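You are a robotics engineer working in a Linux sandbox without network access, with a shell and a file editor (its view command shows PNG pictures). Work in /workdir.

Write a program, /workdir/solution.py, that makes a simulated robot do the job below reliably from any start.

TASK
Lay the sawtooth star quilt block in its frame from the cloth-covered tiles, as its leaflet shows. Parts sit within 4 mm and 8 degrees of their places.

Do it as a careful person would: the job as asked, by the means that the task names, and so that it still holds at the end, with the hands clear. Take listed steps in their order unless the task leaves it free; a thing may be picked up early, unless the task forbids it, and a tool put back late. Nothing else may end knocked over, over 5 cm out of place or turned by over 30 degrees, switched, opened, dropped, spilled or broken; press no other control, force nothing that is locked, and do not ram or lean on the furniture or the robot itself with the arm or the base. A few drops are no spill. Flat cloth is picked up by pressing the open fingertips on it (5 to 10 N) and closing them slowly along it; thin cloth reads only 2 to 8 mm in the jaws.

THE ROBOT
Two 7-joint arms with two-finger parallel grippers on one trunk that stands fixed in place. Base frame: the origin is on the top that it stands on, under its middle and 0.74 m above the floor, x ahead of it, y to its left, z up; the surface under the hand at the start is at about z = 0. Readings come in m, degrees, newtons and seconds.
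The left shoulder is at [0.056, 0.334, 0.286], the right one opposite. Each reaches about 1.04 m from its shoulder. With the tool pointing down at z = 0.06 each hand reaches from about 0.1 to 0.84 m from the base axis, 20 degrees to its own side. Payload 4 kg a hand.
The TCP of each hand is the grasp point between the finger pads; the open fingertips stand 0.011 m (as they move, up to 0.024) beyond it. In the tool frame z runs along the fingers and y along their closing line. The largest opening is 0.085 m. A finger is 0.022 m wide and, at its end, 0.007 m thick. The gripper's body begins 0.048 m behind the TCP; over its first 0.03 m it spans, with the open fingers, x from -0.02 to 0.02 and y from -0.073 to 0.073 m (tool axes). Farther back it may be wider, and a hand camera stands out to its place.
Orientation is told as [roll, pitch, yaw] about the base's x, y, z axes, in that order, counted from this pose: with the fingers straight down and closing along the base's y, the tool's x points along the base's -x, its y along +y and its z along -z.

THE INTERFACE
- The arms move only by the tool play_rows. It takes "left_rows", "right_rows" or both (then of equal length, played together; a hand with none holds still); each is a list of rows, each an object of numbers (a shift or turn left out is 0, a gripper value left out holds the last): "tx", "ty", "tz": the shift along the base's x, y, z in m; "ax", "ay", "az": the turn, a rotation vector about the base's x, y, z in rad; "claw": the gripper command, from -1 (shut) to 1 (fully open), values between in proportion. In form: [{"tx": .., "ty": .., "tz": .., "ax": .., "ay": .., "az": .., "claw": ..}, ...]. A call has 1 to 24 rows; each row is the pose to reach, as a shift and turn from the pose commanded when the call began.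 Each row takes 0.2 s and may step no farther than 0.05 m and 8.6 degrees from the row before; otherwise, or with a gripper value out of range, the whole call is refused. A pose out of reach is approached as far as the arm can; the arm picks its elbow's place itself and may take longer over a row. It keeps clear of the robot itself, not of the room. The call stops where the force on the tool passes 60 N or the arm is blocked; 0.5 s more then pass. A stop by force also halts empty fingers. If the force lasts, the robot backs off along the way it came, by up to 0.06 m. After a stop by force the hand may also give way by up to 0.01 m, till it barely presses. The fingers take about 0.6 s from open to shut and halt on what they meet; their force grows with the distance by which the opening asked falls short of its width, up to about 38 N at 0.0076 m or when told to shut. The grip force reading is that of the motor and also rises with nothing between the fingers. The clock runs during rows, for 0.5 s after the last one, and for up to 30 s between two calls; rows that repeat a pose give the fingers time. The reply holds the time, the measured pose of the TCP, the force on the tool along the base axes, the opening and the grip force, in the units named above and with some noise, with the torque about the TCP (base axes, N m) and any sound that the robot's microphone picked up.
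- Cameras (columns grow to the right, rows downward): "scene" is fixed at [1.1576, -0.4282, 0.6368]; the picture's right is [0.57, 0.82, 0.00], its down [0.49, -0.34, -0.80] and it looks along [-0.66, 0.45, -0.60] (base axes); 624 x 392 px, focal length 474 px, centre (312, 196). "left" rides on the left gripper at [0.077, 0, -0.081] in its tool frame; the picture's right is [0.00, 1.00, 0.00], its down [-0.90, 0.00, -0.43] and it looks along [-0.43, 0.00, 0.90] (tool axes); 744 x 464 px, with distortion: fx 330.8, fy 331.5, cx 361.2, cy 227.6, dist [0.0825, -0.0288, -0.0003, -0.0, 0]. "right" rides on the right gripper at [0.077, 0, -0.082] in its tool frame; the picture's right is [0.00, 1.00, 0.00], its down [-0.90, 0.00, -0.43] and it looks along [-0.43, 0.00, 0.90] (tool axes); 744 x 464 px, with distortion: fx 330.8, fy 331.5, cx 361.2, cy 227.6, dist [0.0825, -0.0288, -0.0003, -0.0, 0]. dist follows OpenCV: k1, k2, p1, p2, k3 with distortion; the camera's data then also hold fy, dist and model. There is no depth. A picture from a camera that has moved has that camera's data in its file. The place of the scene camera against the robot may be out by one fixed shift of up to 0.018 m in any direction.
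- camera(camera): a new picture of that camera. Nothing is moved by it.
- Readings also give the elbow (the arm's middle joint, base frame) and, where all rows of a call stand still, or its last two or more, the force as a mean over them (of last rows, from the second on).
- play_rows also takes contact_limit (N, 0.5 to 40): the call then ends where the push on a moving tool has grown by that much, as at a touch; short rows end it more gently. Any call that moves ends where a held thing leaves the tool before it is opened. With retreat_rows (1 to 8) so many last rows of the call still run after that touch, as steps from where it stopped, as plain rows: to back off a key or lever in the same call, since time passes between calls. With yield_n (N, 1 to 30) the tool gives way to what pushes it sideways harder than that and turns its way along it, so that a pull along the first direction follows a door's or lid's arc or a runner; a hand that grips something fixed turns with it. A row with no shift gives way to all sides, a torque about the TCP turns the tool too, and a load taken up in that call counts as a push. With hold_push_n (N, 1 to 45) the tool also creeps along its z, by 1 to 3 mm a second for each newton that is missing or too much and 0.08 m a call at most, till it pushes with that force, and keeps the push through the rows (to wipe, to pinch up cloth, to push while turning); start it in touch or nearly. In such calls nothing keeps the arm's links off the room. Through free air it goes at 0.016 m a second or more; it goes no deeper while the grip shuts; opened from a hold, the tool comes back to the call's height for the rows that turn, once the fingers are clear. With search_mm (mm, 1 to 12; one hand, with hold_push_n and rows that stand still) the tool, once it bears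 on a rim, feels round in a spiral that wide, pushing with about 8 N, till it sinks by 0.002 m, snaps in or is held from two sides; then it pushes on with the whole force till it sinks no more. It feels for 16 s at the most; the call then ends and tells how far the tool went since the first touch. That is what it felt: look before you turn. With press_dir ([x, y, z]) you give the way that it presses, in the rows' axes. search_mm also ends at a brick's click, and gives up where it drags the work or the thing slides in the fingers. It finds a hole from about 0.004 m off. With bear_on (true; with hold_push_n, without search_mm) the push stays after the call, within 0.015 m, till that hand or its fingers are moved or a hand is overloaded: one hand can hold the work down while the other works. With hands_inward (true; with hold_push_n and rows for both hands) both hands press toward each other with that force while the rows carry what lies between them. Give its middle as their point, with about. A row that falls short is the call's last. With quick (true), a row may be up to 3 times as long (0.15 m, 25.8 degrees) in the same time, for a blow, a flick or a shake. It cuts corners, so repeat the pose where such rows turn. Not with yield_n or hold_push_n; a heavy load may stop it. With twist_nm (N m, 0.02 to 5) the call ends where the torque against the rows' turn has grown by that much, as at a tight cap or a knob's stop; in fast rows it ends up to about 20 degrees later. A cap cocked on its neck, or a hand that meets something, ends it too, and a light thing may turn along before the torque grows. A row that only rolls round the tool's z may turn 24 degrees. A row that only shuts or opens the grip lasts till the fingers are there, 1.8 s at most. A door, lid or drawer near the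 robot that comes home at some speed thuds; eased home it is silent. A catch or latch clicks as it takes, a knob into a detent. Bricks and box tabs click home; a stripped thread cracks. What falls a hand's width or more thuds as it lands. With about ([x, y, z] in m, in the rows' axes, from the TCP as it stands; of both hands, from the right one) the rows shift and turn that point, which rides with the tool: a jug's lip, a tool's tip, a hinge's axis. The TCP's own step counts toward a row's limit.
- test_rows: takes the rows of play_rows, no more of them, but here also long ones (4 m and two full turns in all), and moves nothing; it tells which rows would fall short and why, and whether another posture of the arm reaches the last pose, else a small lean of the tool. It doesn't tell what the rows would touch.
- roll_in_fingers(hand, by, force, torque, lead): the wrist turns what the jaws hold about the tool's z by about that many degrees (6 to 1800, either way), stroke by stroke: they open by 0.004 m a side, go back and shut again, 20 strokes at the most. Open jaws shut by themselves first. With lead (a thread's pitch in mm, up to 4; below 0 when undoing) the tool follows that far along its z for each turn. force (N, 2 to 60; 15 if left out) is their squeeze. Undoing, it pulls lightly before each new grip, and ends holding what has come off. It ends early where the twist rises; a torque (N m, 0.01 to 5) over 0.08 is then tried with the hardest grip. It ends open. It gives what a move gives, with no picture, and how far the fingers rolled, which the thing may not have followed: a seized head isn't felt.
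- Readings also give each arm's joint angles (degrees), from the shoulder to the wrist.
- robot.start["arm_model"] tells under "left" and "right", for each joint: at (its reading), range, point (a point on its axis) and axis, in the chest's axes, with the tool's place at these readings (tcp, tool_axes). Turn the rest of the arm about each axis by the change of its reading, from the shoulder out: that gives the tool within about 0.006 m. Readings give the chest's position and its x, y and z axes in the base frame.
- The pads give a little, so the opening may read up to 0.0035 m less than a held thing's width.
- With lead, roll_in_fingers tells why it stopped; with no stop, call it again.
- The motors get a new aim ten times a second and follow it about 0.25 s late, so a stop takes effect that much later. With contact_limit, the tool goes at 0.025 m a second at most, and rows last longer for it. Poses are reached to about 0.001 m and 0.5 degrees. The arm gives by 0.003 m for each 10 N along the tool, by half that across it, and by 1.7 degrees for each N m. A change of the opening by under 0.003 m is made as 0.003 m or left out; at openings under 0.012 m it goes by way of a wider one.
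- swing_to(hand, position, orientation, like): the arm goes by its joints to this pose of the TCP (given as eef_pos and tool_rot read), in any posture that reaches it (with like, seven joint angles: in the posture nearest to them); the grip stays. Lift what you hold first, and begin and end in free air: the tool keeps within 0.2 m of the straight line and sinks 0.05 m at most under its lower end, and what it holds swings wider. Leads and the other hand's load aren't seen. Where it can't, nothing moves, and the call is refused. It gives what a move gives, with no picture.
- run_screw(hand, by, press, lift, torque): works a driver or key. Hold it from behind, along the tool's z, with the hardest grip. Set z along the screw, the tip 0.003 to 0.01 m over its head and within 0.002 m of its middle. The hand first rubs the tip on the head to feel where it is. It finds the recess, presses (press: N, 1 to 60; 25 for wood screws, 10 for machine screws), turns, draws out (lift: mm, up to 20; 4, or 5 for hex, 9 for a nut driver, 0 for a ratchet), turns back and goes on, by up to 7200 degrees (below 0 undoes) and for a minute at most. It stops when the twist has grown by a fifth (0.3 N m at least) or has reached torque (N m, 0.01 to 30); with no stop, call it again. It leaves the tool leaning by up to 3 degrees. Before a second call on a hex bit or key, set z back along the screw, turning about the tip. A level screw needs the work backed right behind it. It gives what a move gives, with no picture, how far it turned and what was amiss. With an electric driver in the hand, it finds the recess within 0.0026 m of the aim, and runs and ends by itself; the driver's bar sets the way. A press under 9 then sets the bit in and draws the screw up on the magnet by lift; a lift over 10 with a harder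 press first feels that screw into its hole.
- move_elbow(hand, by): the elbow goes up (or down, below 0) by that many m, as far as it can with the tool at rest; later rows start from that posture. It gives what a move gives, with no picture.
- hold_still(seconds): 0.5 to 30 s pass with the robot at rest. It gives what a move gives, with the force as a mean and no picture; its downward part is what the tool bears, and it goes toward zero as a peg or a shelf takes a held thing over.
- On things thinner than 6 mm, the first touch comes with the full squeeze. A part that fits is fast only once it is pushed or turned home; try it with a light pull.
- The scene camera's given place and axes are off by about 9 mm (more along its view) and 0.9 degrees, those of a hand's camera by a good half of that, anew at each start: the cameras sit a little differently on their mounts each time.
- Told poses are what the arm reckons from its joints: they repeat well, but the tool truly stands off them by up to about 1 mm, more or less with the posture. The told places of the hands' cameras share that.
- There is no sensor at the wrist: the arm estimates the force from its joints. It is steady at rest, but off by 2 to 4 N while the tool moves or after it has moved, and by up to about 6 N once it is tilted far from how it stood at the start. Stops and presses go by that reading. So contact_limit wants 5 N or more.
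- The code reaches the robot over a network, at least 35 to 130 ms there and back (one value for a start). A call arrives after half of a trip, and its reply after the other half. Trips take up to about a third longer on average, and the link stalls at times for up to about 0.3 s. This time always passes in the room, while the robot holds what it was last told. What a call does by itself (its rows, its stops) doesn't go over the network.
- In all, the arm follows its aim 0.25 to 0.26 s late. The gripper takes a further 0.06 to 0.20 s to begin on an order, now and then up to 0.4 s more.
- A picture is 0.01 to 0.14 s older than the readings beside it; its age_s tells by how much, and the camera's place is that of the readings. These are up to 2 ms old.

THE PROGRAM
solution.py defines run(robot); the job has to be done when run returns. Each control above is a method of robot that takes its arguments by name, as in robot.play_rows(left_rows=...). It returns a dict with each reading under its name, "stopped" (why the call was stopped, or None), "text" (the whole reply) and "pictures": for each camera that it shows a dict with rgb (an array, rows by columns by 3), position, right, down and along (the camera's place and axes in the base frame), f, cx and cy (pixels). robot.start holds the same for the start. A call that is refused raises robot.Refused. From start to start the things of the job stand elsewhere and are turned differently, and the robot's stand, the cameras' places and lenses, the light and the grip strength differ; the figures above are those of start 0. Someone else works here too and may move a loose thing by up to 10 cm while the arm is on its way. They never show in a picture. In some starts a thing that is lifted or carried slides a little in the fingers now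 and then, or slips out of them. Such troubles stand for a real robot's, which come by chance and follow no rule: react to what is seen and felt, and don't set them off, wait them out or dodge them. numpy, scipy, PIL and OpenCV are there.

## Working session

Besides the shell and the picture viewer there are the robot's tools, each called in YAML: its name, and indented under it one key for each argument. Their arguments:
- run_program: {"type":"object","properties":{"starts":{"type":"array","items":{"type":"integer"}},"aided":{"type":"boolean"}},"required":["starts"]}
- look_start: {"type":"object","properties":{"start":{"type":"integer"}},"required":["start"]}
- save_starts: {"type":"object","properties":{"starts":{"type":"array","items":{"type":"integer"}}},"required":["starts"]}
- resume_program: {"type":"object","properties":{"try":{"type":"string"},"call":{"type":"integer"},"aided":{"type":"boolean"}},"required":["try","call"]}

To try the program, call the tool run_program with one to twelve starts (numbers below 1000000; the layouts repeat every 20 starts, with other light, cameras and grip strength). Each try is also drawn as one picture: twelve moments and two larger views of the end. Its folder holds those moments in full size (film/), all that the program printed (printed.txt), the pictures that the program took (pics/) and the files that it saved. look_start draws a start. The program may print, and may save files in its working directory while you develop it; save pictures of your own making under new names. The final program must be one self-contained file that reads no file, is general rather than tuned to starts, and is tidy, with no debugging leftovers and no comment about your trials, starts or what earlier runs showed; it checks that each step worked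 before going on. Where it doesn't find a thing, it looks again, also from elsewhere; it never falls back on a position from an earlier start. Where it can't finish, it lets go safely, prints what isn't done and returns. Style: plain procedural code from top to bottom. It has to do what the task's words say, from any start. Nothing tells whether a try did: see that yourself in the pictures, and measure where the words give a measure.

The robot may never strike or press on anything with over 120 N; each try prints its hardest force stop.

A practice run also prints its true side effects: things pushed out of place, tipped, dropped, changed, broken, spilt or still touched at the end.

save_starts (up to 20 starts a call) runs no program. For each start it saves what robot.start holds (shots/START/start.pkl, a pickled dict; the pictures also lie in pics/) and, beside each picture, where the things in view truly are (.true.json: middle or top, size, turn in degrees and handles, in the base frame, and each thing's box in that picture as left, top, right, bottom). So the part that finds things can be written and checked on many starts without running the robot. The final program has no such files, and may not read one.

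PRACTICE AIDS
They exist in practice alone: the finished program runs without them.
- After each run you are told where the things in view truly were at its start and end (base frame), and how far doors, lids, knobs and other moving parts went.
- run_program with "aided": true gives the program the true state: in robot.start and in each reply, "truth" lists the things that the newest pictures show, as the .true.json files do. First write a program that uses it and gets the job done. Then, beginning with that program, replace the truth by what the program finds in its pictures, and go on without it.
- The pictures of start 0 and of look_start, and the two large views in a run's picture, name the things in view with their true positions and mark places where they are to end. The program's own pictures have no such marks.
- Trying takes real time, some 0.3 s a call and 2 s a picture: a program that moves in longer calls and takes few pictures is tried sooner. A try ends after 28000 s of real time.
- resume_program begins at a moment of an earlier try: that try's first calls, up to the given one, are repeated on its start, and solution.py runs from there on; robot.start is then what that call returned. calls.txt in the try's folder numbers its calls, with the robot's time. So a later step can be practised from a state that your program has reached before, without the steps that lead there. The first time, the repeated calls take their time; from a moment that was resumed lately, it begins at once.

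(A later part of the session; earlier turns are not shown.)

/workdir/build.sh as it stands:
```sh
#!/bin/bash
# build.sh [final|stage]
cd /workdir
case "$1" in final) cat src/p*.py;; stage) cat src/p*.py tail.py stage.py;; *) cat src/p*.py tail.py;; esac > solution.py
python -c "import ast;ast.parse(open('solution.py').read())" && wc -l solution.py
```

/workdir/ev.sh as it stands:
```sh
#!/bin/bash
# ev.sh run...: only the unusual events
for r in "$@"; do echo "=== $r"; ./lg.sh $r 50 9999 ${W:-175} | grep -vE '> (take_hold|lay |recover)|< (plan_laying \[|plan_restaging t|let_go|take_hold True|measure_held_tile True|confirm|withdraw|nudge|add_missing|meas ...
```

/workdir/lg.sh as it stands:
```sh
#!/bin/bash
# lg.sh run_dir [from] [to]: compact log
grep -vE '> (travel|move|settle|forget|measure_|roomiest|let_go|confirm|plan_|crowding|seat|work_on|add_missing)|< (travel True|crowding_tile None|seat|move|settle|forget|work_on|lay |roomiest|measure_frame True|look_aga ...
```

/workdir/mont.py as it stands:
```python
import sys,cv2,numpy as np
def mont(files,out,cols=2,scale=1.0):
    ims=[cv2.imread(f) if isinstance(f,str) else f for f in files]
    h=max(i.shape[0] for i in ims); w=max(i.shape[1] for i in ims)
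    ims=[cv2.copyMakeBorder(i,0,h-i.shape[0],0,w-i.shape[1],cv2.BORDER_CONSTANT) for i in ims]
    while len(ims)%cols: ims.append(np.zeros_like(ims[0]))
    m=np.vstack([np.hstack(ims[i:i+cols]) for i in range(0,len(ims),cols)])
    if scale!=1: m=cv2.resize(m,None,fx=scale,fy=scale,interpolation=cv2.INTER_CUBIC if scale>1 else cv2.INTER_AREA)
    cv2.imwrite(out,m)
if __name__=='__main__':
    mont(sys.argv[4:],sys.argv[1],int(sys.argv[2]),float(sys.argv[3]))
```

run_program:
  starts: [264,265,266,268,269,271,273,274,275,276,277,279]

```text
start 264: the program ran to its end; ended at 838 s after 571 calls; force stops 0; side effects: none; picture: runs/014_start264/film.png
truly, at the start (base frame, m): block frame middle [0.54, 0.035, 0.016], turned 0.0 degrees; large square tile middle [0.715, 0.078, 0.021], turned -38.0 degrees; small square tile middle [0.096, 0.141, 0.018], turned -33.0 degrees; large triangle tile middle [0.715, -0.012, 0.021], turned -6.0 degrees; small triangle tile middle [0.112, -0.004, 0.021], turned 104.0 degrees; small triangle tile middle [0.329, -0.163, 0.013], turned -122.0 degrees; small square tile middle [0.164, 0.184, 0.019], turned 42.0 degrees; large triangle tile middle [0.861, -0.099, 0.021], turned 139.0 degrees; small triangle tile middle [0.261, 0.091, 0.021], turned -53.0 degrees; small triangle tile middle [0.262, -0.032, 0.021], turned -3.0 degrees; small square tile middle [0.334, 0.148, 0.021], turned -11.0 degrees; large triangle tile middle [0.931, 0.009, 0.021], turned 129.0 degrees; small triangle tile middle [0.548, 0.177, 0.021], turned -155.0 degrees; small triangle tile middle [0.294, -0.089, 0.021], turned 52.0 degrees; small square tile middle [0.46, 0.171, 0.021], turned -174.0 degrees; large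 triangle tile middle [0.827, 0.143, 0.021], turned 36.0 degrees
truly, at the end (base frame, m): block frame middle [0.54, 0.036, 0.016], turned 0.0 degrees; large square tile middle [0.54, 0.035, 0.028], turned 90.0 degrees; small square tile middle [0.483, -0.022, 0.028], turned -90.0 degrees; large triangle tile middle [0.483, 0.036, 0.028], turned -90.0 degrees; small triangle tile middle [0.56, -0.022, 0.028], turned 180.0 degrees; small triangle tile middle [0.598, 0.055, 0.028], turned -90.0 degrees; small square tile middle [0.598, 0.093, 0.028], turned 0.0 degrees; large triangle tile middle [0.54, 0.093, 0.028], turned -180.0 degrees; small triangle tile middle [0.483, 0.056, 0.028], turned 180.0 degrees; small triangle tile middle [0.521, 0.094, 0.028], turned 0.0 degrees; small square tile middle [0.598, -0.022, 0.028], turned -90.0 degrees; large triangle tile middle [0.542, -0.022, 0.028], turned 0.0 degrees; small triangle tile middle [0.522, -0.023, 0.028], turned -91.0 degrees; small triangle tile middle [0.482, 0.016, 0.028], turned 91.0 degrees; small square tile middle [0.483, 0.093, 0.028], turned 180.0 degrees; large triangle tile middle [0.598, 0.036, 0.028], turned 90.0 degrees
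Setback: practice: tile left in an awkward pose (topple)
Setback: practice: tile left in an awkward pose (over)
Setback: the tile slipped out of the fingers
Setback: practice: tile left in an awkward pose (topple)
Setback: practice: tile left in an awkward pose (over)
Setback: practice: tile left in an awkward pose (topple)

start 265: the program ran to its end; ended at 775 s after 527 calls; force stops 0; side effects: none; picture: runs/014_start265/film.png
truly, at the start (base frame, m): block frame middle [0.564, 0.046, 0.016], turned 0.0 degrees; large square tile middle [0.718, 0.119, 0.021], turned 167.0 degrees; small square tile middle [0.199, 0.191, 0.018], turned -73.0 degrees; large triangle tile middle [0.924, 0.051, 0.021], turned 157.0 degrees; small triangle tile middle [0.266, 0.148, 0.021], turned -68.0 degrees; small triangle tile middle [0.341, -0.105, 0.022], turned 37.0 degrees; small square tile middle [0.103, 0.131, 0.019], turned 6.0 degrees; large triangle tile middle [0.824, -0.119, 0.019], turned 91.0 degrees; small triangle tile middle [0.18, 0.068, 0.021], turned 108.0 degrees; small triangle tile middle [0.262, -0.131, 0.017], turned 137.0 degrees; small square tile middle [0.335, 0.115, 0.021], turned -149.0 degrees; large triangle tile middle [0.809, 0.024, 0.021], turned 164.0 degrees; small triangle tile middle [0.329, 0.042, 0.021], turned 14.0 degrees; small triangle tile middle [0.425, -0.183, 0.013], turned -30.0 degrees; small square tile middle [0.431, 0.164, 0.021], turned -166.0 degrees; large triangle tile middle [0.854, 0.195, 0.016], turned 46.0 degrees
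truly, at the end (base frame, m): block frame middle [0.564, 0.046, 0.016], turned 0.0 degrees; large square tile middle [0.563, 0.046, 0.028], turned -179.0 degrees; small square tile middle [0.622, -0.011, 0.028], turned -180.0 degrees; large triangle tile middle [0.506, 0.046, 0.028], turned -90.0 degrees; small triangle tile middle [0.506, 0.065, 0.028], turned -179.0 degrees; small triangle tile middle [0.507, 0.025, 0.028], turned 91.0 degrees; small square tile middle [0.621, 0.104, 0.028], turned -179.0 degrees; large triangle tile middle [0.565, -0.011, 0.028], turned 1.0 degrees; small triangle tile middle [0.584, 0.104, 0.028], turned 90.0 degrees; small triangle tile middle [0.585, -0.011, 0.028], turned -179.0 degrees; small square tile middle [0.507, -0.012, 0.028], turned 91.0 degrees; large triangle tile middle [0.622, 0.047, 0.028], turned 90.0 degrees; small triangle tile middle [0.623, 0.027, 0.028], turned 0.0 degrees; small triangle tile middle [0.544, -0.012, 0.028], turned -89.0 degrees; small square tile middle [0.506, 0.103, 0.028], turned -179.0 degrees; large triangle tile middle [0.564, 0.104, 0.028], turned -179.0 degrees
Setback: practice: tile left in an awkward pose (over)
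Setback: practice: tile left in an awkward pose (topple)
Setback: practice: tile left in an awkward pose (topple_by)
Setback: practice: tile left in an awkward pose (topple_in)

start 266: the program ran to its end; ended at 794 s after 548 calls; force stops 0; side effects: none; picture: runs/014_start266/film.png
truly, at the start (base frame, m): block frame middle [0.54, 0.035, 0.016], turned 0.0 degrees; large square tile middle [0.715, 0.09, 0.021], turned 6.0 degrees; small square tile middle [0.13, 0.096, 0.021], turned 13.0 degrees; large triangle tile middle [0.801, -0.013, 0.021], turned 104.0 degrees; small triangle tile middle [0.132, 0.009, 0.021], turned -156.0 degrees; small triangle tile middle [0.134, -0.061, 0.021], turned -121.0 degrees; small square tile middle [0.254, 0.11, 0.021], turned -3.0 degrees; large triangle tile middle [0.839, -0.142, 0.013], turned -78.0 degrees; small triangle tile middle [0.261, 0.042, 0.021], turned 7.0 degrees; small triangle tile middle [0.446, -0.107, 0.021], turned -162.0 degrees; small square tile middle [0.487, 0.169, 0.021], turned 57.0 degrees; large triangle tile middle [0.899, 0.045, 0.021], turned 6.0 degrees; small triangle tile middle [0.329, 0.042, 0.021], turned 14.0 degrees; small triangle tile middle [0.273, -0.151, 0.013], turned 112.0 degrees; small square tile middle [0.392, 0.11, 0.021], turned 15.0 degrees; large triangle tile middle [0.802, 0.114, 0.021], turned 67.0 degrees
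truly, at the end (base frame, m): block frame middle [0.541, 0.034, 0.016], turned 0.0 degrees; large square tile middle [0.541, 0.034, 0.028], turned 90.0 degrees; small square tile middle [0.599, 0.092, 0.028], turned -90.0 degrees; large triangle tile middle [0.599, 0.035, 0.028], turned 90.0 degrees; small triangle tile middle [0.483, 0.054, 0.028], turned 180.0 degrees; small triangle tile middle [0.52, -0.024, 0.028], turned -90.0 degrees; small square tile middle [0.483, -0.023, 0.028], turned 0.0 degrees; large triangle tile middle [0.483, 0.035, 0.028], turned -90.0 degrees; small triangle tile middle [0.561, 0.092, 0.028], turned 90.0 degrees; small triangle tile middle [0.561, -0.024, 0.028], turned 179.0 degrees; small square tile middle [0.599, -0.024, 0.028], turned 0.0 degrees; large triangle tile middle [0.541, 0.092, 0.028], turned 180.0 degrees; small triangle tile middle [0.522, 0.092, 0.028], turned 0.0 degrees; small triangle tile middle [0.599, 0.054, 0.028], turned -90.0 degrees; small square tile middle [0.484, 0.092, 0.028], turned 90.0 degrees; large triangle tile middle [0.539, -0.023, 0.028], turned 0.0 degrees
Setback: practice: tile left in an awkward pose (over)
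Setback: practice: tile left in an awkward pose (topple)
Setback: practice: tile left in an awkward pose (over)
Setback: practice: tile left in an awkward pose (over)
Setback: practice: tile left in an awkward pose (topple)

start 268: the program ran to its end; ended at 750 s after 514 calls; force stops 0; side effects: none; picture: runs/014_start268/film.png
truly, at the start (base frame, m): block frame middle [0.54, 0.035, 0.016], turned 0.0 degrees; large square tile middle [0.701, 0.078, 0.021], turned 154.0 degrees; small square tile middle [0.19, 0.166, 0.021], turned -49.0 degrees; large triangle tile middle [0.938, 0.048, 0.021], turned -148.0 degrees; small triangle tile middle [0.202, 0.053, 0.021], turned -96.0 degrees; small triangle tile middle [0.163, -0.038, 0.021], turned -40.0 degrees; small square tile middle [0.353, -0.017, 0.021], turned 10.0 degrees; large triangle tile middle [0.937, -0.044, 0.021], turned -60.0 degrees; small triangle tile middle [0.129, 0.068, 0.021], turned -13.0 degrees; small triangle tile middle [0.171, -0.11, 0.021], turned -145.0 degrees; small square tile middle [0.45, 0.164, 0.021], turned 102.0 degrees; large triangle tile middle [0.803, 0.017, 0.021], turned 52.0 degrees; small triangle tile middle [0.329, 0.042, 0.021], turned 14.0 degrees; small triangle tile middle [0.267, -0.12, 0.017], turned -81.0 degrees; small square tile middle [0.345, 0.109, 0.021], turned -42.0 degrees; large triangle tile middle [0.835, 0.108, 0.021], turned 6.0 degrees
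truly, at the end (base frame, m): block frame middle [0.54, 0.035, 0.016], turned 0.0 degrees; large square tile middle [0.541, 0.035, 0.028], turned -90.0 degrees; small square tile middle [0.598, 0.093, 0.028], turned 180.0 degrees; large triangle tile middle [0.54, 0.093, 0.028], turned 180.0 degrees; small triangle tile middle [0.482, 0.055, 0.028], turned -180.0 degrees; small triangle tile middle [0.56, 0.094, 0.028], turned 90.0 degrees; small square tile middle [0.483, -0.022, 0.028], turned 0.0 degrees; large triangle tile middle [0.482, 0.036, 0.028], turned -90.0 degrees; small triangle tile middle [0.598, 0.055, 0.028], turned -90.0 degrees; small triangle tile middle [0.56, -0.023, 0.028], turned 180.0 degrees; small square tile middle [0.482, 0.093, 0.028], turned 90.0 degrees; large triangle tile middle [0.54, -0.023, 0.028], turned 0.0 degrees; small triangle tile middle [0.598, 0.015, 0.028], turned -1.0 degrees; small triangle tile middle [0.483, 0.015, 0.028], turned 92.0 degrees; small square tile middle [0.598, -0.022, 0.028], turned -90.0 degrees; large triangle tile middle [0.598, 0.035, 0.028], turned 90.0 degrees
Setback: practice: tile left in an awkward pose (over)
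Setback: practice: tile left in an awkward pose (topple)
Setback: practice: tile left in an awkward pose (over)
Setback: practice: tile left in an awkward pose (over)
Setback: practice: tile left in an awkward pose (topple)

start 269: the program ran to its end; ended at 701 s after 497 calls; force stops 0; side effects: none; picture: runs/014_start269/film.png
truly, at the start (base frame, m): block frame middle [0.54, 0.035, 0.016], turned 0.0 degrees; large square tile middle [0.714, 0.126, 0.021], turned -60.0 degrees; small square tile middle [0.193, 0.149, 0.021], turned 86.0 degrees; large triangle tile middle [0.762, -0.005, 0.021], turned -69.0 degrees; small triangle tile middle [0.105, 0.027, 0.021], turned 109.0 degrees; small square tile middle [0.281, 0.171, 0.021], turned 86.0 degrees; large triangle tile middle [0.871, -0.157, 0.013], turned -166.0 degrees; small triangle tile middle [0.193, 0.085, 0.021], turned -60.0 degrees; small triangle tile middle [0.425, -0.116, 0.019], turned -63.0 degrees; small square tile middle [0.323, 0.11, 0.021], turned 6.0 degrees; large triangle tile middle [0.899, 0.029, 0.021], turned -28.0 degrees; small triangle tile middle [0.329, 0.042, 0.021], turned 14.0 degrees; small triangle tile middle [0.505, -0.099, 0.021], turned -144.0 degrees; small square tile middle [0.394, 0.154, 0.021], turned -47.0 degrees; large triangle tile middle [0.837, 0.136, 0.021], turned -137.0 degrees; small triangle tile middle [0.396, 0.043, 0.021], turned 21.0 degrees
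truly, at the end (base frame, m): block frame middle [0.54, 0.035, 0.016], turned 0.0 degrees; large square tile middle [0.54, 0.035, 0.028], turned 0.0 degrees; small square tile middle [0.598, 0.093, 0.028], turned -180.0 degrees; large triangle tile middle [0.54, -0.023, 0.028], turned 0.0 degrees; small triangle tile middle [0.56, 0.094, 0.028], turned 90.0 degrees; small triangle tile middle [0.482, 0.016, 0.028], turned 90.0 degrees; small square tile middle [0.598, -0.022, 0.028], turned 0.0 degrees; large triangle tile middle [0.598, 0.036, 0.028], turned 90.0 degrees; small triangle tile middle [0.598, 0.056, 0.028], turned -90.0 degrees; small triangle tile middle [0.521, -0.022, 0.028], turned -90.0 degrees; small square tile middle [0.483, -0.022, 0.028], turned 0.0 degrees; large triangle tile middle [0.482, 0.035, 0.028], turned -90.0 degrees; small triangle tile middle [0.599, 0.016, 0.028], turned -1.0 degrees; small triangle tile middle [0.558, -0.022, 0.028], turned -180.0 degrees; small square tile middle [0.484, 0.093, 0.028], turned -90.0 degrees; large triangle tile middle [0.541, 0.093, 0.028], turned 180.0 degrees
Setback: practice: tile left in an awkward pose (over)
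Setback: practice: tile left in an awkward pose (over)
Setback: the fingers did not shut on the tile as they should
Setback: practice: tile left in an awkward pose (topple_in)
Setback: practice: tile left in an awkward pose (topple)

start 271: the program ran to its end; ended at 561 s after 391 calls; force stops 0; side effects: none; picture: runs/014_start271/film.png
truly, at the start (base frame, m): block frame middle [0.49, 0.034, 0.016], turned 0.0 degrees; large square tile middle [0.665, 0.088, 0.021], turned 6.0 degrees; small square tile middle [0.045, 0.083, 0.018], turned -147.0 degrees; large triangle tile middle [0.88, 0.058, 0.021], turned 69.0 degrees; small triangle tile middle [0.138, -0.018, 0.021], turned -174.0 degrees; small triangle tile middle [0.261, -0.048, 0.021], turned 178.0 degrees; small square tile middle [0.101, 0.154, 0.021], turned -99.0 degrees; large triangle tile middle [0.807, -0.07, 0.021], turned 66.0 degrees; small triangle tile middle [0.165, 0.11, 0.021], turned 125.0 degrees; small triangle tile middle [0.373, -0.211, 0.013], turned -77.0 degrees; small square tile middle [0.334, 0.105, 0.021], turned -99.0 degrees; large triangle tile middle [0.79, 0.033, 0.021], turned 2.0 degrees; small triangle tile middle [0.363, 0.032, 0.021], turned -93.0 degrees; small triangle tile middle [0.126, -0.117, 0.021], turned 122.0 degrees; small square tile middle [0.269, 0.047, 0.021], turned -24.0 degrees; large triangle tile middle [0.855, 0.146, 0.021], turned -17.0 degrees
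truly, at the end (base frame, m): block frame middle [0.49, 0.034, 0.016], turned 0.0 degrees; large square tile middle [0.489, 0.035, 0.028], turned 0.0 degrees; small square tile middle [0.548, 0.092, 0.028], turned -90.0 degrees; large triangle tile middle [0.49, -0.023, 0.028], turned 0.0 degrees; small triangle tile middle [0.432, 0.014, 0.028], turned 90.0 degrees; small triangle tile middle [0.51, -0.024, 0.028], turned 180.0 degrees; small square tile middle [0.548, -0.024, 0.028], turned 180.0 degrees; large triangle tile middle [0.491, 0.093, 0.028], turned 180.0 degrees; small triangle tile middle [0.433, 0.055, 0.028], turned 179.0 degrees; small triangle tile middle [0.471, 0.092, 0.028], turned 0.0 degrees; small square tile middle [0.433, 0.093, 0.028], turned -90.0 degrees; large triangle tile middle [0.548, 0.034, 0.028], turned 90.0 degrees; small triangle tile middle [0.549, 0.055, 0.028], turned -90.0 degrees; small triangle tile middle [0.547, 0.014, 0.028], turned -3.0 degrees; small square tile middle [0.432, -0.023, 0.028], turned 0.0 degrees; large triangle tile middle [0.432, 0.035, 0.028], turned -90.0 degrees
Setback: practice: tile left in an awkward pose (over)
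Setback: practice: tile left in an awkward pose (topple)
Setback: practice: tile left in an awkward pose (over)

start 273: the program ran to its end; ended at 847 s after 577 calls; force stops 0; side effects: none; picture: runs/014_start273/film.png
truly, at the start (base frame, m): block frame middle [0.54, 0.035, 0.016], turned 0.0 degrees; large square tile middle [0.711, 0.142, 0.021], turned -171.0 degrees; small square tile middle [0.205, 0.106, 0.021], turned -118.0 degrees; large triangle tile middle [0.715, -0.012, 0.021], turned -6.0 degrees; small triangle tile middle [0.186, -0.001, 0.021], turned 139.0 degrees; small triangle tile middle [0.145, -0.095, 0.021], turned 125.0 degrees; small square tile middle [0.3, 0.166, 0.021], turned 172.0 degrees; large triangle tile middle [0.917, -0.055, 0.021], turned -116.0 degrees; small triangle tile middle [0.129, 0.147, 0.021], turned 111.0 degrees; small triangle tile middle [0.313, -0.121, 0.017], turned 1.0 degrees; small square tile middle [0.323, 0.11, 0.021], turned 6.0 degrees; large triangle tile middle [0.911, 0.028, 0.021], turned 0.0 degrees; small triangle tile middle [0.329, 0.042, 0.021], turned 14.0 degrees; small triangle tile middle [0.373, -0.157, 0.013], turned -86.0 degrees; small square tile middle [0.369, 0.169, 0.021], turned 84.0 degrees; large triangle tile middle [0.865, 0.175, 0.021], turned 47.0 degrees
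truly, at the end (base frame, m): block frame middle [0.54, 0.035, 0.016], turned 0.0 degrees; large square tile middle [0.541, 0.036, 0.028], turned 180.0 degrees; small square tile middle [0.598, 0.093, 0.028], turned 180.0 degrees; large triangle tile middle [0.483, 0.036, 0.028], turned -90.0 degrees; small triangle tile middle [0.482, 0.056, 0.028], turned 179.0 degrees; small triangle tile middle [0.56, -0.023, 0.028], turned 180.0 degrees; small square tile middle [0.598, -0.022, 0.028], turned 180.0 degrees; large triangle tile middle [0.54, 0.093, 0.028], turned 180.0 degrees; small triangle tile middle [0.598, 0.055, 0.028], turned -90.0 degrees; small triangle tile middle [0.561, 0.094, 0.028], turned 89.0 degrees; small square tile middle [0.483, -0.021, 0.028], turned 1.0 degrees; large triangle tile middle [0.598, 0.035, 0.028], turned 90.0 degrees; small triangle tile middle [0.522, 0.092, 0.028], turned 0.0 degrees; small triangle tile middle [0.521, -0.023, 0.028], turned -90.0 degrees; small square tile middle [0.483, 0.093, 0.028], turned 90.0 degrees; large triangle tile middle [0.541, -0.022, 0.028], turned 0.0 degrees
Setback: practice: tile left in an awkward pose (topple_in)
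Setback: practice: tile left in an awkward pose (over)
Setback: practice: tile left in an awkward pose (over)
Setback: practice: tile left in an awkward pose (over)
Setback: practice: tile left in an awkward pose (topple_by)

start 274: the program ran to its end; ended at 618 s after 461 calls; force stops 0; side effects: none; picture: runs/014_start274/film.png
truly, at the start (base frame, m): block frame middle [0.501, 0.076, 0.016], turned -79.0 degrees; large square tile middle [0.681, 0.086, 0.021], turned 10.0 degrees; small square tile middle [0.07, 0.159, 0.021], turned -69.0 degrees; large triangle tile middle [0.665, -0.012, 0.021], turned -6.0 degrees; small triangle tile middle [0.076, 0.043, 0.021], turned 173.0 degrees; small triangle tile middle [0.233, -0.254, 0.013], turned -148.0 degrees; small square tile middle [0.14, 0.137, 0.021], turned -93.0 degrees; large triangle tile middle [0.825, -0.125, 0.016], turned 115.0 degrees; small triangle tile middle [0.196, 0.198, 0.013], turned 103.0 degrees; small triangle tile middle [0.362, -0.186, 0.013], turned -146.0 degrees; small square tile middle [0.338, 0.173, 0.021], turned -96.0 degrees; large triangle tile middle [0.877, 0.11, 0.021], turned -52.0 degrees; small triangle tile middle [0.279, 0.042, 0.021], turned 14.0 degrees; small triangle tile middle [0.123, -0.033, 0.021], turned 21.0 degrees; small square tile middle [0.268, 0.112, 0.021], turned 14.0 degrees; large triangle tile middle [0.795, 0.086, 0.021], turned 68.0 degrees
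truly, at the end (base frame, m): block frame middle [0.501, 0.077, 0.016], turned -79.0 degrees; large square tile middle [0.501, 0.078, 0.028], turned -79.0 degrees; small square tile middle [0.546, 0.144, 0.028], turned -169.0 degrees; large triangle tile middle [0.513, 0.02, 0.028], turned 11.0 degrees; small triangle tile middle [0.533, 0.025, 0.028], turned -169.0 degrees; small triangle tile middle [0.448, 0.045, 0.028], turned 102.0 degrees; small square tile middle [0.569, 0.031, 0.028], turned -79.0 degrees; large triangle tile middle [0.558, 0.088, 0.028], turned 101.0 degrees; small triangle tile middle [0.51, 0.138, 0.028], turned 101.0 degrees; small triangle tile middle [0.562, 0.069, 0.028], turned 11.0 degrees; small square tile middle [0.433, 0.122, 0.028], turned -79.0 degrees; large triangle tile middle [0.444, 0.065, 0.028], turned -79.0 degrees; small triangle tile middle [0.494, 0.016, 0.028], turned -79.0 degrees; small triangle tile middle [0.554, 0.106, 0.028], turned -79.0 degrees; small square tile middle [0.456, 0.009, 0.028], turned 11.0 degrees; large triangle tile middle [0.49, 0.133, 0.028], turned -169.0 degrees
Setback: practice: tile left in an awkward pose (over)
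Setback: practice: tile left in an awkward pose (over)
Setback: practice: tile left in an awkward pose (over)
Setback: practice: tile left in an awkward pose (over)

start 275: the program ran to its end; ended at 1491 s after 954 calls; force stops 0; side effects: none; picture: runs/014_start275/film.png
truly, at the start (base frame, m): block frame middle [0.554, 0.037, 0.016], turned 1.0 degrees; large square tile middle [0.751, 0.128, 0.021], turned -173.0 degrees; small square tile middle [0.171, 0.07, 0.021], turned 84.0 degrees; large triangle tile middle [0.73, -0.006, 0.021], turned -5.0 degrees; small triangle tile middle [0.142, 0.002, 0.021], turned -113.0 degrees; small triangle tile middle [0.144, -0.113, 0.021], turned -75.0 degrees; small square tile middle [0.137, 0.149, 0.021], turned -53.0 degrees; large triangle tile middle [0.908, -0.042, 0.021], turned -33.0 degrees; small triangle tile middle [0.224, 0.192, 0.018], turned 118.0 degrees; small triangle tile middle [0.305, -0.049, 0.021], turned -55.0 degrees; small square tile middle [0.336, 0.108, 0.021], turned 7.0 degrees; large triangle tile middle [0.852, 0.123, 0.021], turned 118.0 degrees; small triangle tile middle [0.343, 0.04, 0.021], turned 15.0 degrees; small triangle tile middle [0.629, -0.095, 0.021], turned -38.0 degrees; small square tile middle [0.404, 0.124, 0.021], turned -42.0 degrees; large triangle tile middle [0.948, 0.059, 0.021], turned -135.0 degrees
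truly, at the end (base frame, m): block frame middle [0.554, 0.038, 0.016], turned 1.0 degrees; large square tile middle [0.751, 0.128, 0.021], turned -173.0 degrees; small square tile middle [0.613, -0.019, 0.028], turned -179.0 degrees; large triangle tile middle [0.497, 0.037, 0.028], turned -89.0 degrees; small triangle tile middle [0.496, 0.057, 0.028], turned -180.0 degrees; small triangle tile middle [0.575, -0.019, 0.028], turned -180.0 degrees; small square tile middle [0.611, 0.095, 0.028], turned 91.0 degrees; large triangle tile middle [0.555, -0.02, 0.028], turned 1.0 degrees; small triangle tile middle [0.574, 0.096, 0.028], turned 91.0 degrees; small triangle tile middle [0.535, -0.021, 0.028], turned -89.0 degrees; small square tile middle [0.498, -0.021, 0.028], turned 1.0 degrees; large triangle tile middle [0.553, 0.096, 0.028], turned -179.0 degrees; small triangle tile middle [0.496, 0.017, 0.028], turned 91.0 degrees; small triangle tile middle [0.534, 0.095, 0.028], turned 1.0 degrees; small square tile middle [0.496, 0.095, 0.028], turned -89.0 degrees; large triangle tile middle [0.612, 0.039, 0.028], turned 91.0 degrees
Setback: practice: tile left in an awkward pose (topple_by)
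Setback: practice: tile left in an awkward pose (topple_in)
Setback: practice: tile left in an awkward pose (topple_by)
Setback: the fingers did not shut on the tile as they should
Setback: the fingers did not shut on the tile as they should
Setback: practice: tile left in an awkward pose (topple)
Setback: no red tile can be taken
Setback: no red tile can be taken
Setback: the fingers did not shut on the tile as they should
Setback: no red tile can be taken
Setback: no red tile can be taken
Setback: the fingers did not shut on the tile as they should
Setback: no red tile can be taken
Setback: the fingers did not shut on the tile as they should
Setback: no red tile can be taken
Setback: no red tile can be taken
Setback: the fingers did not shut on the tile as they should
Setback: no red tile can be taken
Setback: the fingers did not shut on the tile as they should
Setback: no red tile can be taken
Setback: no red tile can be taken
Not done. Tiles not in place: red, yellow.

start 276: the program ran to its end; ended at 838 s after 564 calls; force stops 0; side effects: none; picture: runs/014_start276/film.png
truly, at the start (base frame, m): block frame middle [0.54, 0.082, 0.016], turned 90.0 degrees; large square tile middle [0.702, 0.103, 0.021], turned 149.0 degrees; small square tile middle [0.252, 0.039, 0.021], turned -168.0 degrees; large triangle tile middle [0.744, -0.021, 0.021], turned 99.0 degrees; small triangle tile middle [0.18, 0.051, 0.021], turned -163.0 degrees; small triangle tile middle [0.176, -0.118, 0.018], turned -77.0 degrees; small square tile middle [0.251, 0.142, 0.021], turned -178.0 degrees; large triangle tile middle [0.897, -0.111, 0.02], turned -53.0 degrees; small triangle tile middle [0.118, 0.143, 0.021], turned 152.0 degrees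; small triangle tile middle [0.444, -0.054, 0.021], turned -129.0 degrees; small square tile middle [0.323, 0.11, 0.021], turned 6.0 degrees; large triangle tile middle [0.941, 0.066, 0.021], turned -50.0 degrees; small triangle tile middle [0.404, 0.104, 0.021], turned 69.0 degrees; small triangle tile middle [0.261, -0.146, 0.013], turned -73.0 degrees; small square tile middle [0.372, 0.167, 0.021], turned 21.0 degrees; large triangle tile middle [0.83, 0.157, 0.021], turned 77.0 degrees
truly, at the end (base frame, m): block frame middle [0.539, 0.082, 0.016], turned 90.0 degrees; large square tile middle [0.539, 0.082, 0.028], turned 179.0 degrees; small square tile middle [0.598, 0.139, 0.028], turned 90.0 degrees; large triangle tile middle [0.597, 0.081, 0.028], turned 90.0 degrees; small triangle tile middle [0.56, 0.139, 0.028], turned 90.0 degrees; small triangle tile middle [0.598, 0.101, 0.028], turned -90.0 degrees; small square tile middle [0.597, 0.023, 0.028], turned 180.0 degrees; large triangle tile middle [0.481, 0.079, 0.028], turned -90.0 degrees; small triangle tile middle [0.597, 0.061, 0.028], turned -1.0 degrees; small triangle tile middle [0.482, 0.061, 0.028], turned 90.0 degrees; small square tile middle [0.482, 0.024, 0.028], turned 179.0 degrees; large triangle tile middle [0.54, 0.14, 0.028], turned 179.0 degrees; small triangle tile middle [0.482, 0.102, 0.028], turned 179.0 degrees; small triangle tile middle [0.519, 0.025, 0.028], turned -92.0 degrees; small square tile middle [0.482, 0.14, 0.028], turned 0.0 degrees; large triangle tile middle [0.54, 0.024, 0.028], turned 0.0 degrees
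Setback: practice: tile left in an awkward pose (topple_by)
Setback: practice: tile left in an awkward pose (topple_in)
Setback: practice: tile left in an awkward pose (topple)
Setback: practice: tile left in an awkward pose (topple_by)
Setback: practice: tile left in an awkward pose (over)

start 277: the program ran to its end; ended at 830 s after 562 calls; force stops 0; side effects: none; picture: runs/014_start277/film.png
truly, at the start (base frame, m): block frame middle [0.54, 0.035, 0.016], turned 0.0 degrees; large square tile middle [0.694, 0.052, 0.021], turned -106.0 degrees; small square tile middle [0.102, 0.142, 0.019], turned 145.0 degrees; large triangle tile middle [0.935, 0.004, 0.021], turned 136.0 degrees; small triangle tile middle [0.193, 0.041, 0.021], turned 0.0 degrees; small triangle tile middle [0.153, -0.042, 0.021], turned -115.0 degrees; small square tile middle [0.229, 0.131, 0.021], turned -135.0 degrees; large triangle tile middle [0.907, -0.108, 0.021], turned -63.0 degrees; small triangle tile middle [0.261, 0.042, 0.021], turned 7.0 degrees; small triangle tile middle [0.385, -0.186, 0.013], turned -108.0 degrees; small square tile middle [0.519, 0.164, 0.021], turned 6.0 degrees; large triangle tile middle [0.816, 0.19, 0.018], turned 151.0 degrees; small triangle tile middle [0.329, 0.042, 0.021], turned 14.0 degrees; small triangle tile middle [0.176, -0.127, 0.013], turned -97.0 degrees; small square tile middle [0.359, 0.18, 0.02], turned -10.0 degrees; large triangle tile middle [0.83, -0.01, 0.021], turned 82.0 degrees
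truly, at the end (base frame, m): block frame middle [0.54, 0.036, 0.016], turned 0.0 degrees; large square tile middle [0.54, 0.036, 0.028], turned 0.0 degrees; small square tile middle [0.597, 0.094, 0.028], turned 90.0 degrees; large triangle tile middle [0.483, 0.036, 0.028], turned -89.0 degrees; small triangle tile middle [0.597, 0.057, 0.028], turned -90.0 degrees; small triangle tile middle [0.56, -0.022, 0.028], turned -179.0 degrees; small square tile middle [0.482, -0.022, 0.028], turned -180.0 degrees; large triangle tile middle [0.54, -0.022, 0.028], turned 1.0 degrees; small triangle tile middle [0.56, 0.094, 0.028], turned 90.0 degrees; small triangle tile middle [0.482, 0.016, 0.028], turned 91.0 degrees; small square tile middle [0.482, 0.094, 0.028], turned 0.0 degrees; large triangle tile middle [0.598, 0.036, 0.028], turned 91.0 degrees; small triangle tile middle [0.52, 0.094, 0.028], turned 0.0 degrees; small triangle tile middle [0.483, 0.054, 0.028], turned -179.0 degrees; small square tile middle [0.598, -0.021, 0.028], turned -180.0 degrees; large triangle tile middle [0.54, 0.094, 0.028], turned -180.0 degrees
Setback: practice: tile left in an awkward pose (topple_in)
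Setback: the tile slipped out of the fingers
Setback: practice: tile left in an awkward pose (topple)
Setback: practice: tile left in an awkward pose (topple_by)
Setback: practice: tile left in an awkward pose (topple_by)

start 279: the program ran to its end; ended at 903 s after 630 calls; force stops 0; side effects: none; picture: runs/014_start279/film.png
truly, at the start (base frame, m): block frame middle [0.547, 0.088, 0.016], turned -83.0 degrees; large square tile middle [0.715, 0.09, 0.021], turned 6.0 degrees; small square tile middle [0.133, 0.134, 0.021], turned 131.0 degrees; large triangle tile middle [0.715, -0.012, 0.021], turned -6.0 degrees; small triangle tile middle [0.094, 0.042, 0.017], turned 175.0 degrees; small triangle tile middle [0.384, -0.166, 0.013], turned -126.0 degrees; small square tile middle [0.213, 0.144, 0.021], turned 167.0 degrees; large triangle tile middle [0.843, -0.094, 0.021], turned -110.0 degrees; small triangle tile middle [0.119, -0.024, 0.021], turned -71.0 degrees; small triangle tile middle [0.208, -0.04, 0.021], turned -22.0 degrees; small square tile middle [0.323, 0.11, 0.021], turned 6.0 degrees; large triangle tile middle [0.943, 0.028, 0.021], turned -33.0 degrees; small triangle tile middle [0.329, 0.042, 0.021], turned 14.0 degrees; small triangle tile middle [0.591, -0.093, 0.021], turned -36.0 degrees; small square tile middle [0.392, 0.132, 0.021], turned 159.0 degrees; large triangle tile middle [0.842, 0.15, 0.021], turned 162.0 degrees
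truly, at the end (base frame, m): block frame middle [0.547, 0.088, 0.016], turned -83.0 degrees; large square tile middle [0.547, 0.088, 0.028], turned 97.0 degrees; small square tile middle [0.597, 0.153, 0.028], turned 8.0 degrees; large triangle tile middle [0.554, 0.031, 0.028], turned 7.0 degrees; small triangle tile middle [0.602, 0.115, 0.028], turned -82.0 degrees; small triangle tile middle [0.487, 0.101, 0.028], turned -173.0 degrees; small square tile middle [0.497, 0.024, 0.028], turned -173.0 degrees; large triangle tile middle [0.54, 0.146, 0.028], turned -173.0 degrees; small triangle tile middle [0.607, 0.076, 0.028], turned 7.0 degrees; small triangle tile middle [0.559, 0.148, 0.028], turned 97.0 degrees; small square tile middle [0.483, 0.139, 0.028], turned 7.0 degrees; large triangle tile middle [0.49, 0.082, 0.028], turned -83.0 degrees; small triangle tile middle [0.492, 0.062, 0.028], turned 97.0 degrees; small triangle tile middle [0.535, 0.028, 0.028], turned -83.0 degrees; small square tile middle [0.611, 0.038, 0.028], turned -173.0 degrees; large triangle tile middle [0.604, 0.096, 0.028], turned 97.0 degrees
Setback: practice: tile left in an awkward pose (topple_in)
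Setback: the tile slipped out of the fingers
Setback: practice: tile left in an awkward pose (topple_by)
Setback: practice: tile left in an awkward pose (topple_by)
Setback: practice: tile left in an awkward pose (topple)
```

```bash
cd /workdir
./ev.sh 014_start275 | grep -v test_rows | grep -v "take_one\|plan_laying None" | cut -c1-170 | head -90
```

```text
=== 014_start275
[ 52.0 n 47 pic 15] STAGE PLAN {('blue', 1): 'topple_by', ('cream', 4): 'topple_in', ('red', 2): 'topple', ('red', 5): 'topple_by', ('yellow', 1): 'topple_in'}
[ 141.1 n 99 pic 25] STAGE topple_by blue(582.1,-88.4,38.2 yaw142.7 tilt87.8)
[ 150.9 n 104 pic 25] > look_again [0.595, -0.141, 0.0631]
[ 165.5 n 116 pic 29] > inspect blue(589.9,-83.8,30.9 yaw26.7 tilt92.3 q0.74)
[ 199.1 n 132 pic 33] > set_down
[ 250.6 n 163 pic 39] STAGE topple_in cream(589.6,-10.2,71.9 yaw162.6 tilt93.9)
[ 261.2 n 168 pic 39] > look_again [0.5814, -0.0675, 0.0627]
[ 276.3 n 180 pic 42] > set_down
[ 368.8 n 241 pic 56] > set_down
[ 480.6 n 314 pic 71] STAGE topple_by red(646.1,179.1,38.7 yaw-57.9 tilt88.2)
[ 491.5 n 319 pic 71] > look_again [0.6385, 0.1241, 0.0599]
[ 508.9 n 331 pic 75] > inspect red(629.1,180.6,24.1 yaw-76.1 tilt74.5 q0.66)
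[ 541.3 n 345 pic 79] ! take_hold Setback: the fingers did not shut on the tile as they should
[ 546.1 n 349 pic 79] > look_again [0.6236, 0.1863, 0.0242]
[ 563.3 n 361 pic 83] > inspect red(626.3,184.9,15.0 yaw41.7 tilt80.5 q0.74)
[ 596.6 n 377 pic 87] ! take_hold Setback: the fingers did not shut on the tile as they should
[ 601.5 n 381 pic 87] > look_again [0.634, 0.1847, 0.0248]
[ 619.2 n 393 pic 91] > inspect red(627.6,186.6,19.6 yaw37.3 tilt73.9 q0.59)
[ 633.3 n 403 pic 94] < plan_restaging None 
[ 661.9 n 417 pic 97] < plan_restaging None 
[ 682.1 n 431 pic100] < plan_restaging None 
[ 718.6 n 453 pic104] STAGE topple red(634.7,-101.4,34.2 yaw-147.3 tilt87.6)
[ 730.5 n 459 pic104] > look_again [0.5876, -0.0768, 0.0521]
[ 743.9 n 471 pic108] < plan_restaging None 
[ 743.9 n 471 pic108] > inspect red(634.7,-94.5,21.2 yaw-115.4 tilt106.9 q0.76)
[ 770.7 n 486 pic112] > set_down
[ 802.4 n 507 pic117] < plan_restaging None 
[ 805.6 n 510 pic117] > look_again [0.5829, -0.0126, 0.0759]
[ 816.4 n 522 pic121] > inspect red(628.2,184.1,13.9 yaw20.0 tilt76.2 q0.00)
[ 836.6 n 534 pic124] < plan_restaging None 
[ 846.6 n 536 pic124] > look_again [0.6225, 0.1782, 0.0904]
[ 858.6 n 548 pic128] > inspect red(628.1,186.8,10.4 yaw33.0 tilt72.8 q0.00)
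[ 889.7 n 563 pic132] ! take_hold Setback: the fingers did not shut on the tile as they should
[ 894.6 n 567 pic132] > look_again [0.635, 0.1854, 0.0239]
[ 915.6 n 580 pic136] > inspect red(626.7,185.1,14.4 yaw-116.7 tilt87.8 q0.48)
[ 932.1 n 591 pic139] < plan_restaging None 
[ 942.5 n 593 pic139] > look_again [0.6268, 0.1771, 0.0896]
[ 953.3 n 605 pic143] > inspect red(629.2,187.5,10.5 yaw32.9 tilt76.9 q0.00)
[ 967.9 n 615 pic146] < plan_restaging None 
[ 978.0 n 617 pic146] > look_again [0.6157, 0.1901, 0.0875]
[ 992.4 n 630 pic150] > inspect red(627.2,186.6,12.9 yaw-121.8 tilt87.4 q0.00)
[ 1026.8 n 646 pic154] ! take_hold Setback: the fingers did not shut on the tile as they should
[ 1031.7 n 650 pic154] > look_again [0.6355, 0.1864, 0.0248]
[ 1049.5 n 662 pic158] > inspect red(629.7,188.3,24.4 yaw-78.7 tilt82.1 q0.54)
[ 1062.8 n 672 pic161] < plan_restaging None 
[ 1073.3 n 674 pic161] > look_again [0.5913, 0.1818, 0.089]
[ 1084.7 n 686 pic165] > inspect red(628.9,192.2,10.0 yaw26.0 tilt65.6 q0.00)
[ 1111.0 n 698 pic168] ! take_hold Setback: the fingers did not shut on the tile as they should
[ 1116.1 n 702 pic168] > look_again [0.6518, 0.1869, 0.0164]
[ 1133.7 n 714 pic172] > inspect red(631.2,189.0,21.5 yaw30.6 tilt74.5 q0.57)
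[ 1148.1 n 724 pic175] < plan_restaging None 
[ 1158.3 n 726 pic175] > look_again [0.618, 0.1918, 0.0986]
[ 1172.8 n 739 pic179] > inspect red(627.2,194.4,9.7 yaw18.7 tilt61.2 q0.00)
[ 1183.9 n 746 pic181] < plan_restaging None 
[ 1192.7 n 748 pic181] > look_again [0.6277, 0.1852, 0.0879]
[ 1205.0 n 760 pic185] > inspect red(630.0,189.2,10.5 yaw33.8 tilt71.6 q0.00)
[ 1228.4 n 771 pic188] ! take_hold Setback: the fingers did not shut on the tile as they should
[ 1233.1 n 775 pic188] > look_again [0.6524, 0.187, 0.0166]
[ 1250.6 n 787 pic192] > inspect red(631.2,189.3,21.0 yaw31.3 tilt74.4 q0.58)
[ 1264.8 n 797 pic195] > search red
[ 1298.0 n 825 pic204] > inspect red(631.2,189.0,16.5 yaw30.1 tilt63.1 q0.88)
[ 1312.2 n 835 pic207] < plan_restaging None 
[ 1322.0 n 837 pic207] > look_again [0.6364, 0.1799, 0.0951]
[ 1334.2 n 849 pic211] > inspect red(627.7,186.0,14.3 yaw48.2 tilt63.6 q0.00)
[ 1365.3 n 864 pic215] ! take_hold Setback: the fingers did not shut on the tile as they should
[ 1370.3 n 868 pic215] > look_again [0.6355, 0.1891, 0.0248]
[ 1387.7 n 880 pic219] > inspect red(629.4,189.0,14.0 yaw38.8 tilt79.8 q0.73)
[ 1403.7 n 891 pic222] > search red
[ 1434.6 n 918 pic231] > inspect red(634.2,185.1,22.6 yaw-91.7 tilt67.9 q0.90)
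[ 1449.3 n 928 pic234] < plan_restaging None 
[ 1457.2 n 930 pic234] > look_again [0.6398, 0.1759, 0.0999]
[ 1468.0 n 942 pic238] > inspect red(630.5,189.0,10.6 yaw32.1 tilt76.4 q0.00)
[ 1481.4 n 952 pic241] < plan_restaging None 
```

```bash
cd /workdir && cat t41.py; grep -n "" dev.py | head -60; timeout 200 python t41.py 014_start275:76 014_start275:77 014_start275:78 014_start275:79 014_start275:85 014_start275:86
```

```text
# pictures with labels: t41.py run:k ...
import sys
exec(open('rp.py').read())
ims=[]
for a in sys.argv[1:]:
    run,k=a.split(':'); restore(cases(run,['work_on'])[0]); p=pic(run,int(k))
    for im in (p.rgb[...,::-1].copy(),PAL[p.labels]):
        im=cv2.resize(im[60:420,150:590],None,fx=0.95,fy=0.95); cv2.putText(im,a,(5,20),0,0.6,(255,255,0),2); ims.append(im)
mont(ims,'v/a.png',4)
1:import pickle,glob,time,re
2:from mont import mont
3:for f in sorted(glob.glob('/workdir/src/p*.py')): exec(compile(open(f).read(),f,'exec'))
4:np.set_printoptions(precision=4,suppress=True,linewidth=170)
5:PAL=np.uint8([[128,128,128],[170,170,170],[0,120,0],[30,60,110],[0,0,255],[255,80,0],[0,255,255],[60,170,240],[255,255,255],[40,40,40],[90,0,90]])
6:def load(st,run='005'):
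7:    s=pickle.load(open(f'/workdir/runs/{run}_start{st}/x_shots.pkl','rb'))
8:    camera.felt=None; camera.shift=np.zeros(3); camera.twist=np.eye(3)
9:    k=3 if run=='005' else 0
10:    P=[develop(x,*x['tool'],x['width']) for x in s[k:]]
11:    return s,P
12:def draw(pic,bodies,k=1,col=(0,255,0),box=None):
13:    im=cv2.resize(pic.rgb[...,::-1],None,fx=k,fy=k,interpolation=cv2.INTER_CUBIC)
14:    for b in bodies:
15:        if b.kind=='leaflet':
16:            cv2.polylines(im,[cv2.convexHull(np.int32(np.clip(project(pic,placed(b,CORNERS['leaflet'])),-1e4,1e4)*k))],True,col); continue
17:        X=visible_edges(b,pic,[o for o in bodies if o is not b])[0]
18:        for q in (project(pic,placed(b,X))+.5)*k: cv2.circle(im,(int(q[0]),int(q[1])),1 if k>1.9 else 0,col,-1)
19:    if box is not None:
20:        c,w=box; u=project(pic,c)*k; im=cv2.getRectSubPix(im,(w,w),(float(u[0]),float(u[1])))
21:    return im
22:def yaw_of(R): R=levelled(R); return np.degrees(np.arctan2(R[1,0],R[0,0]))
```

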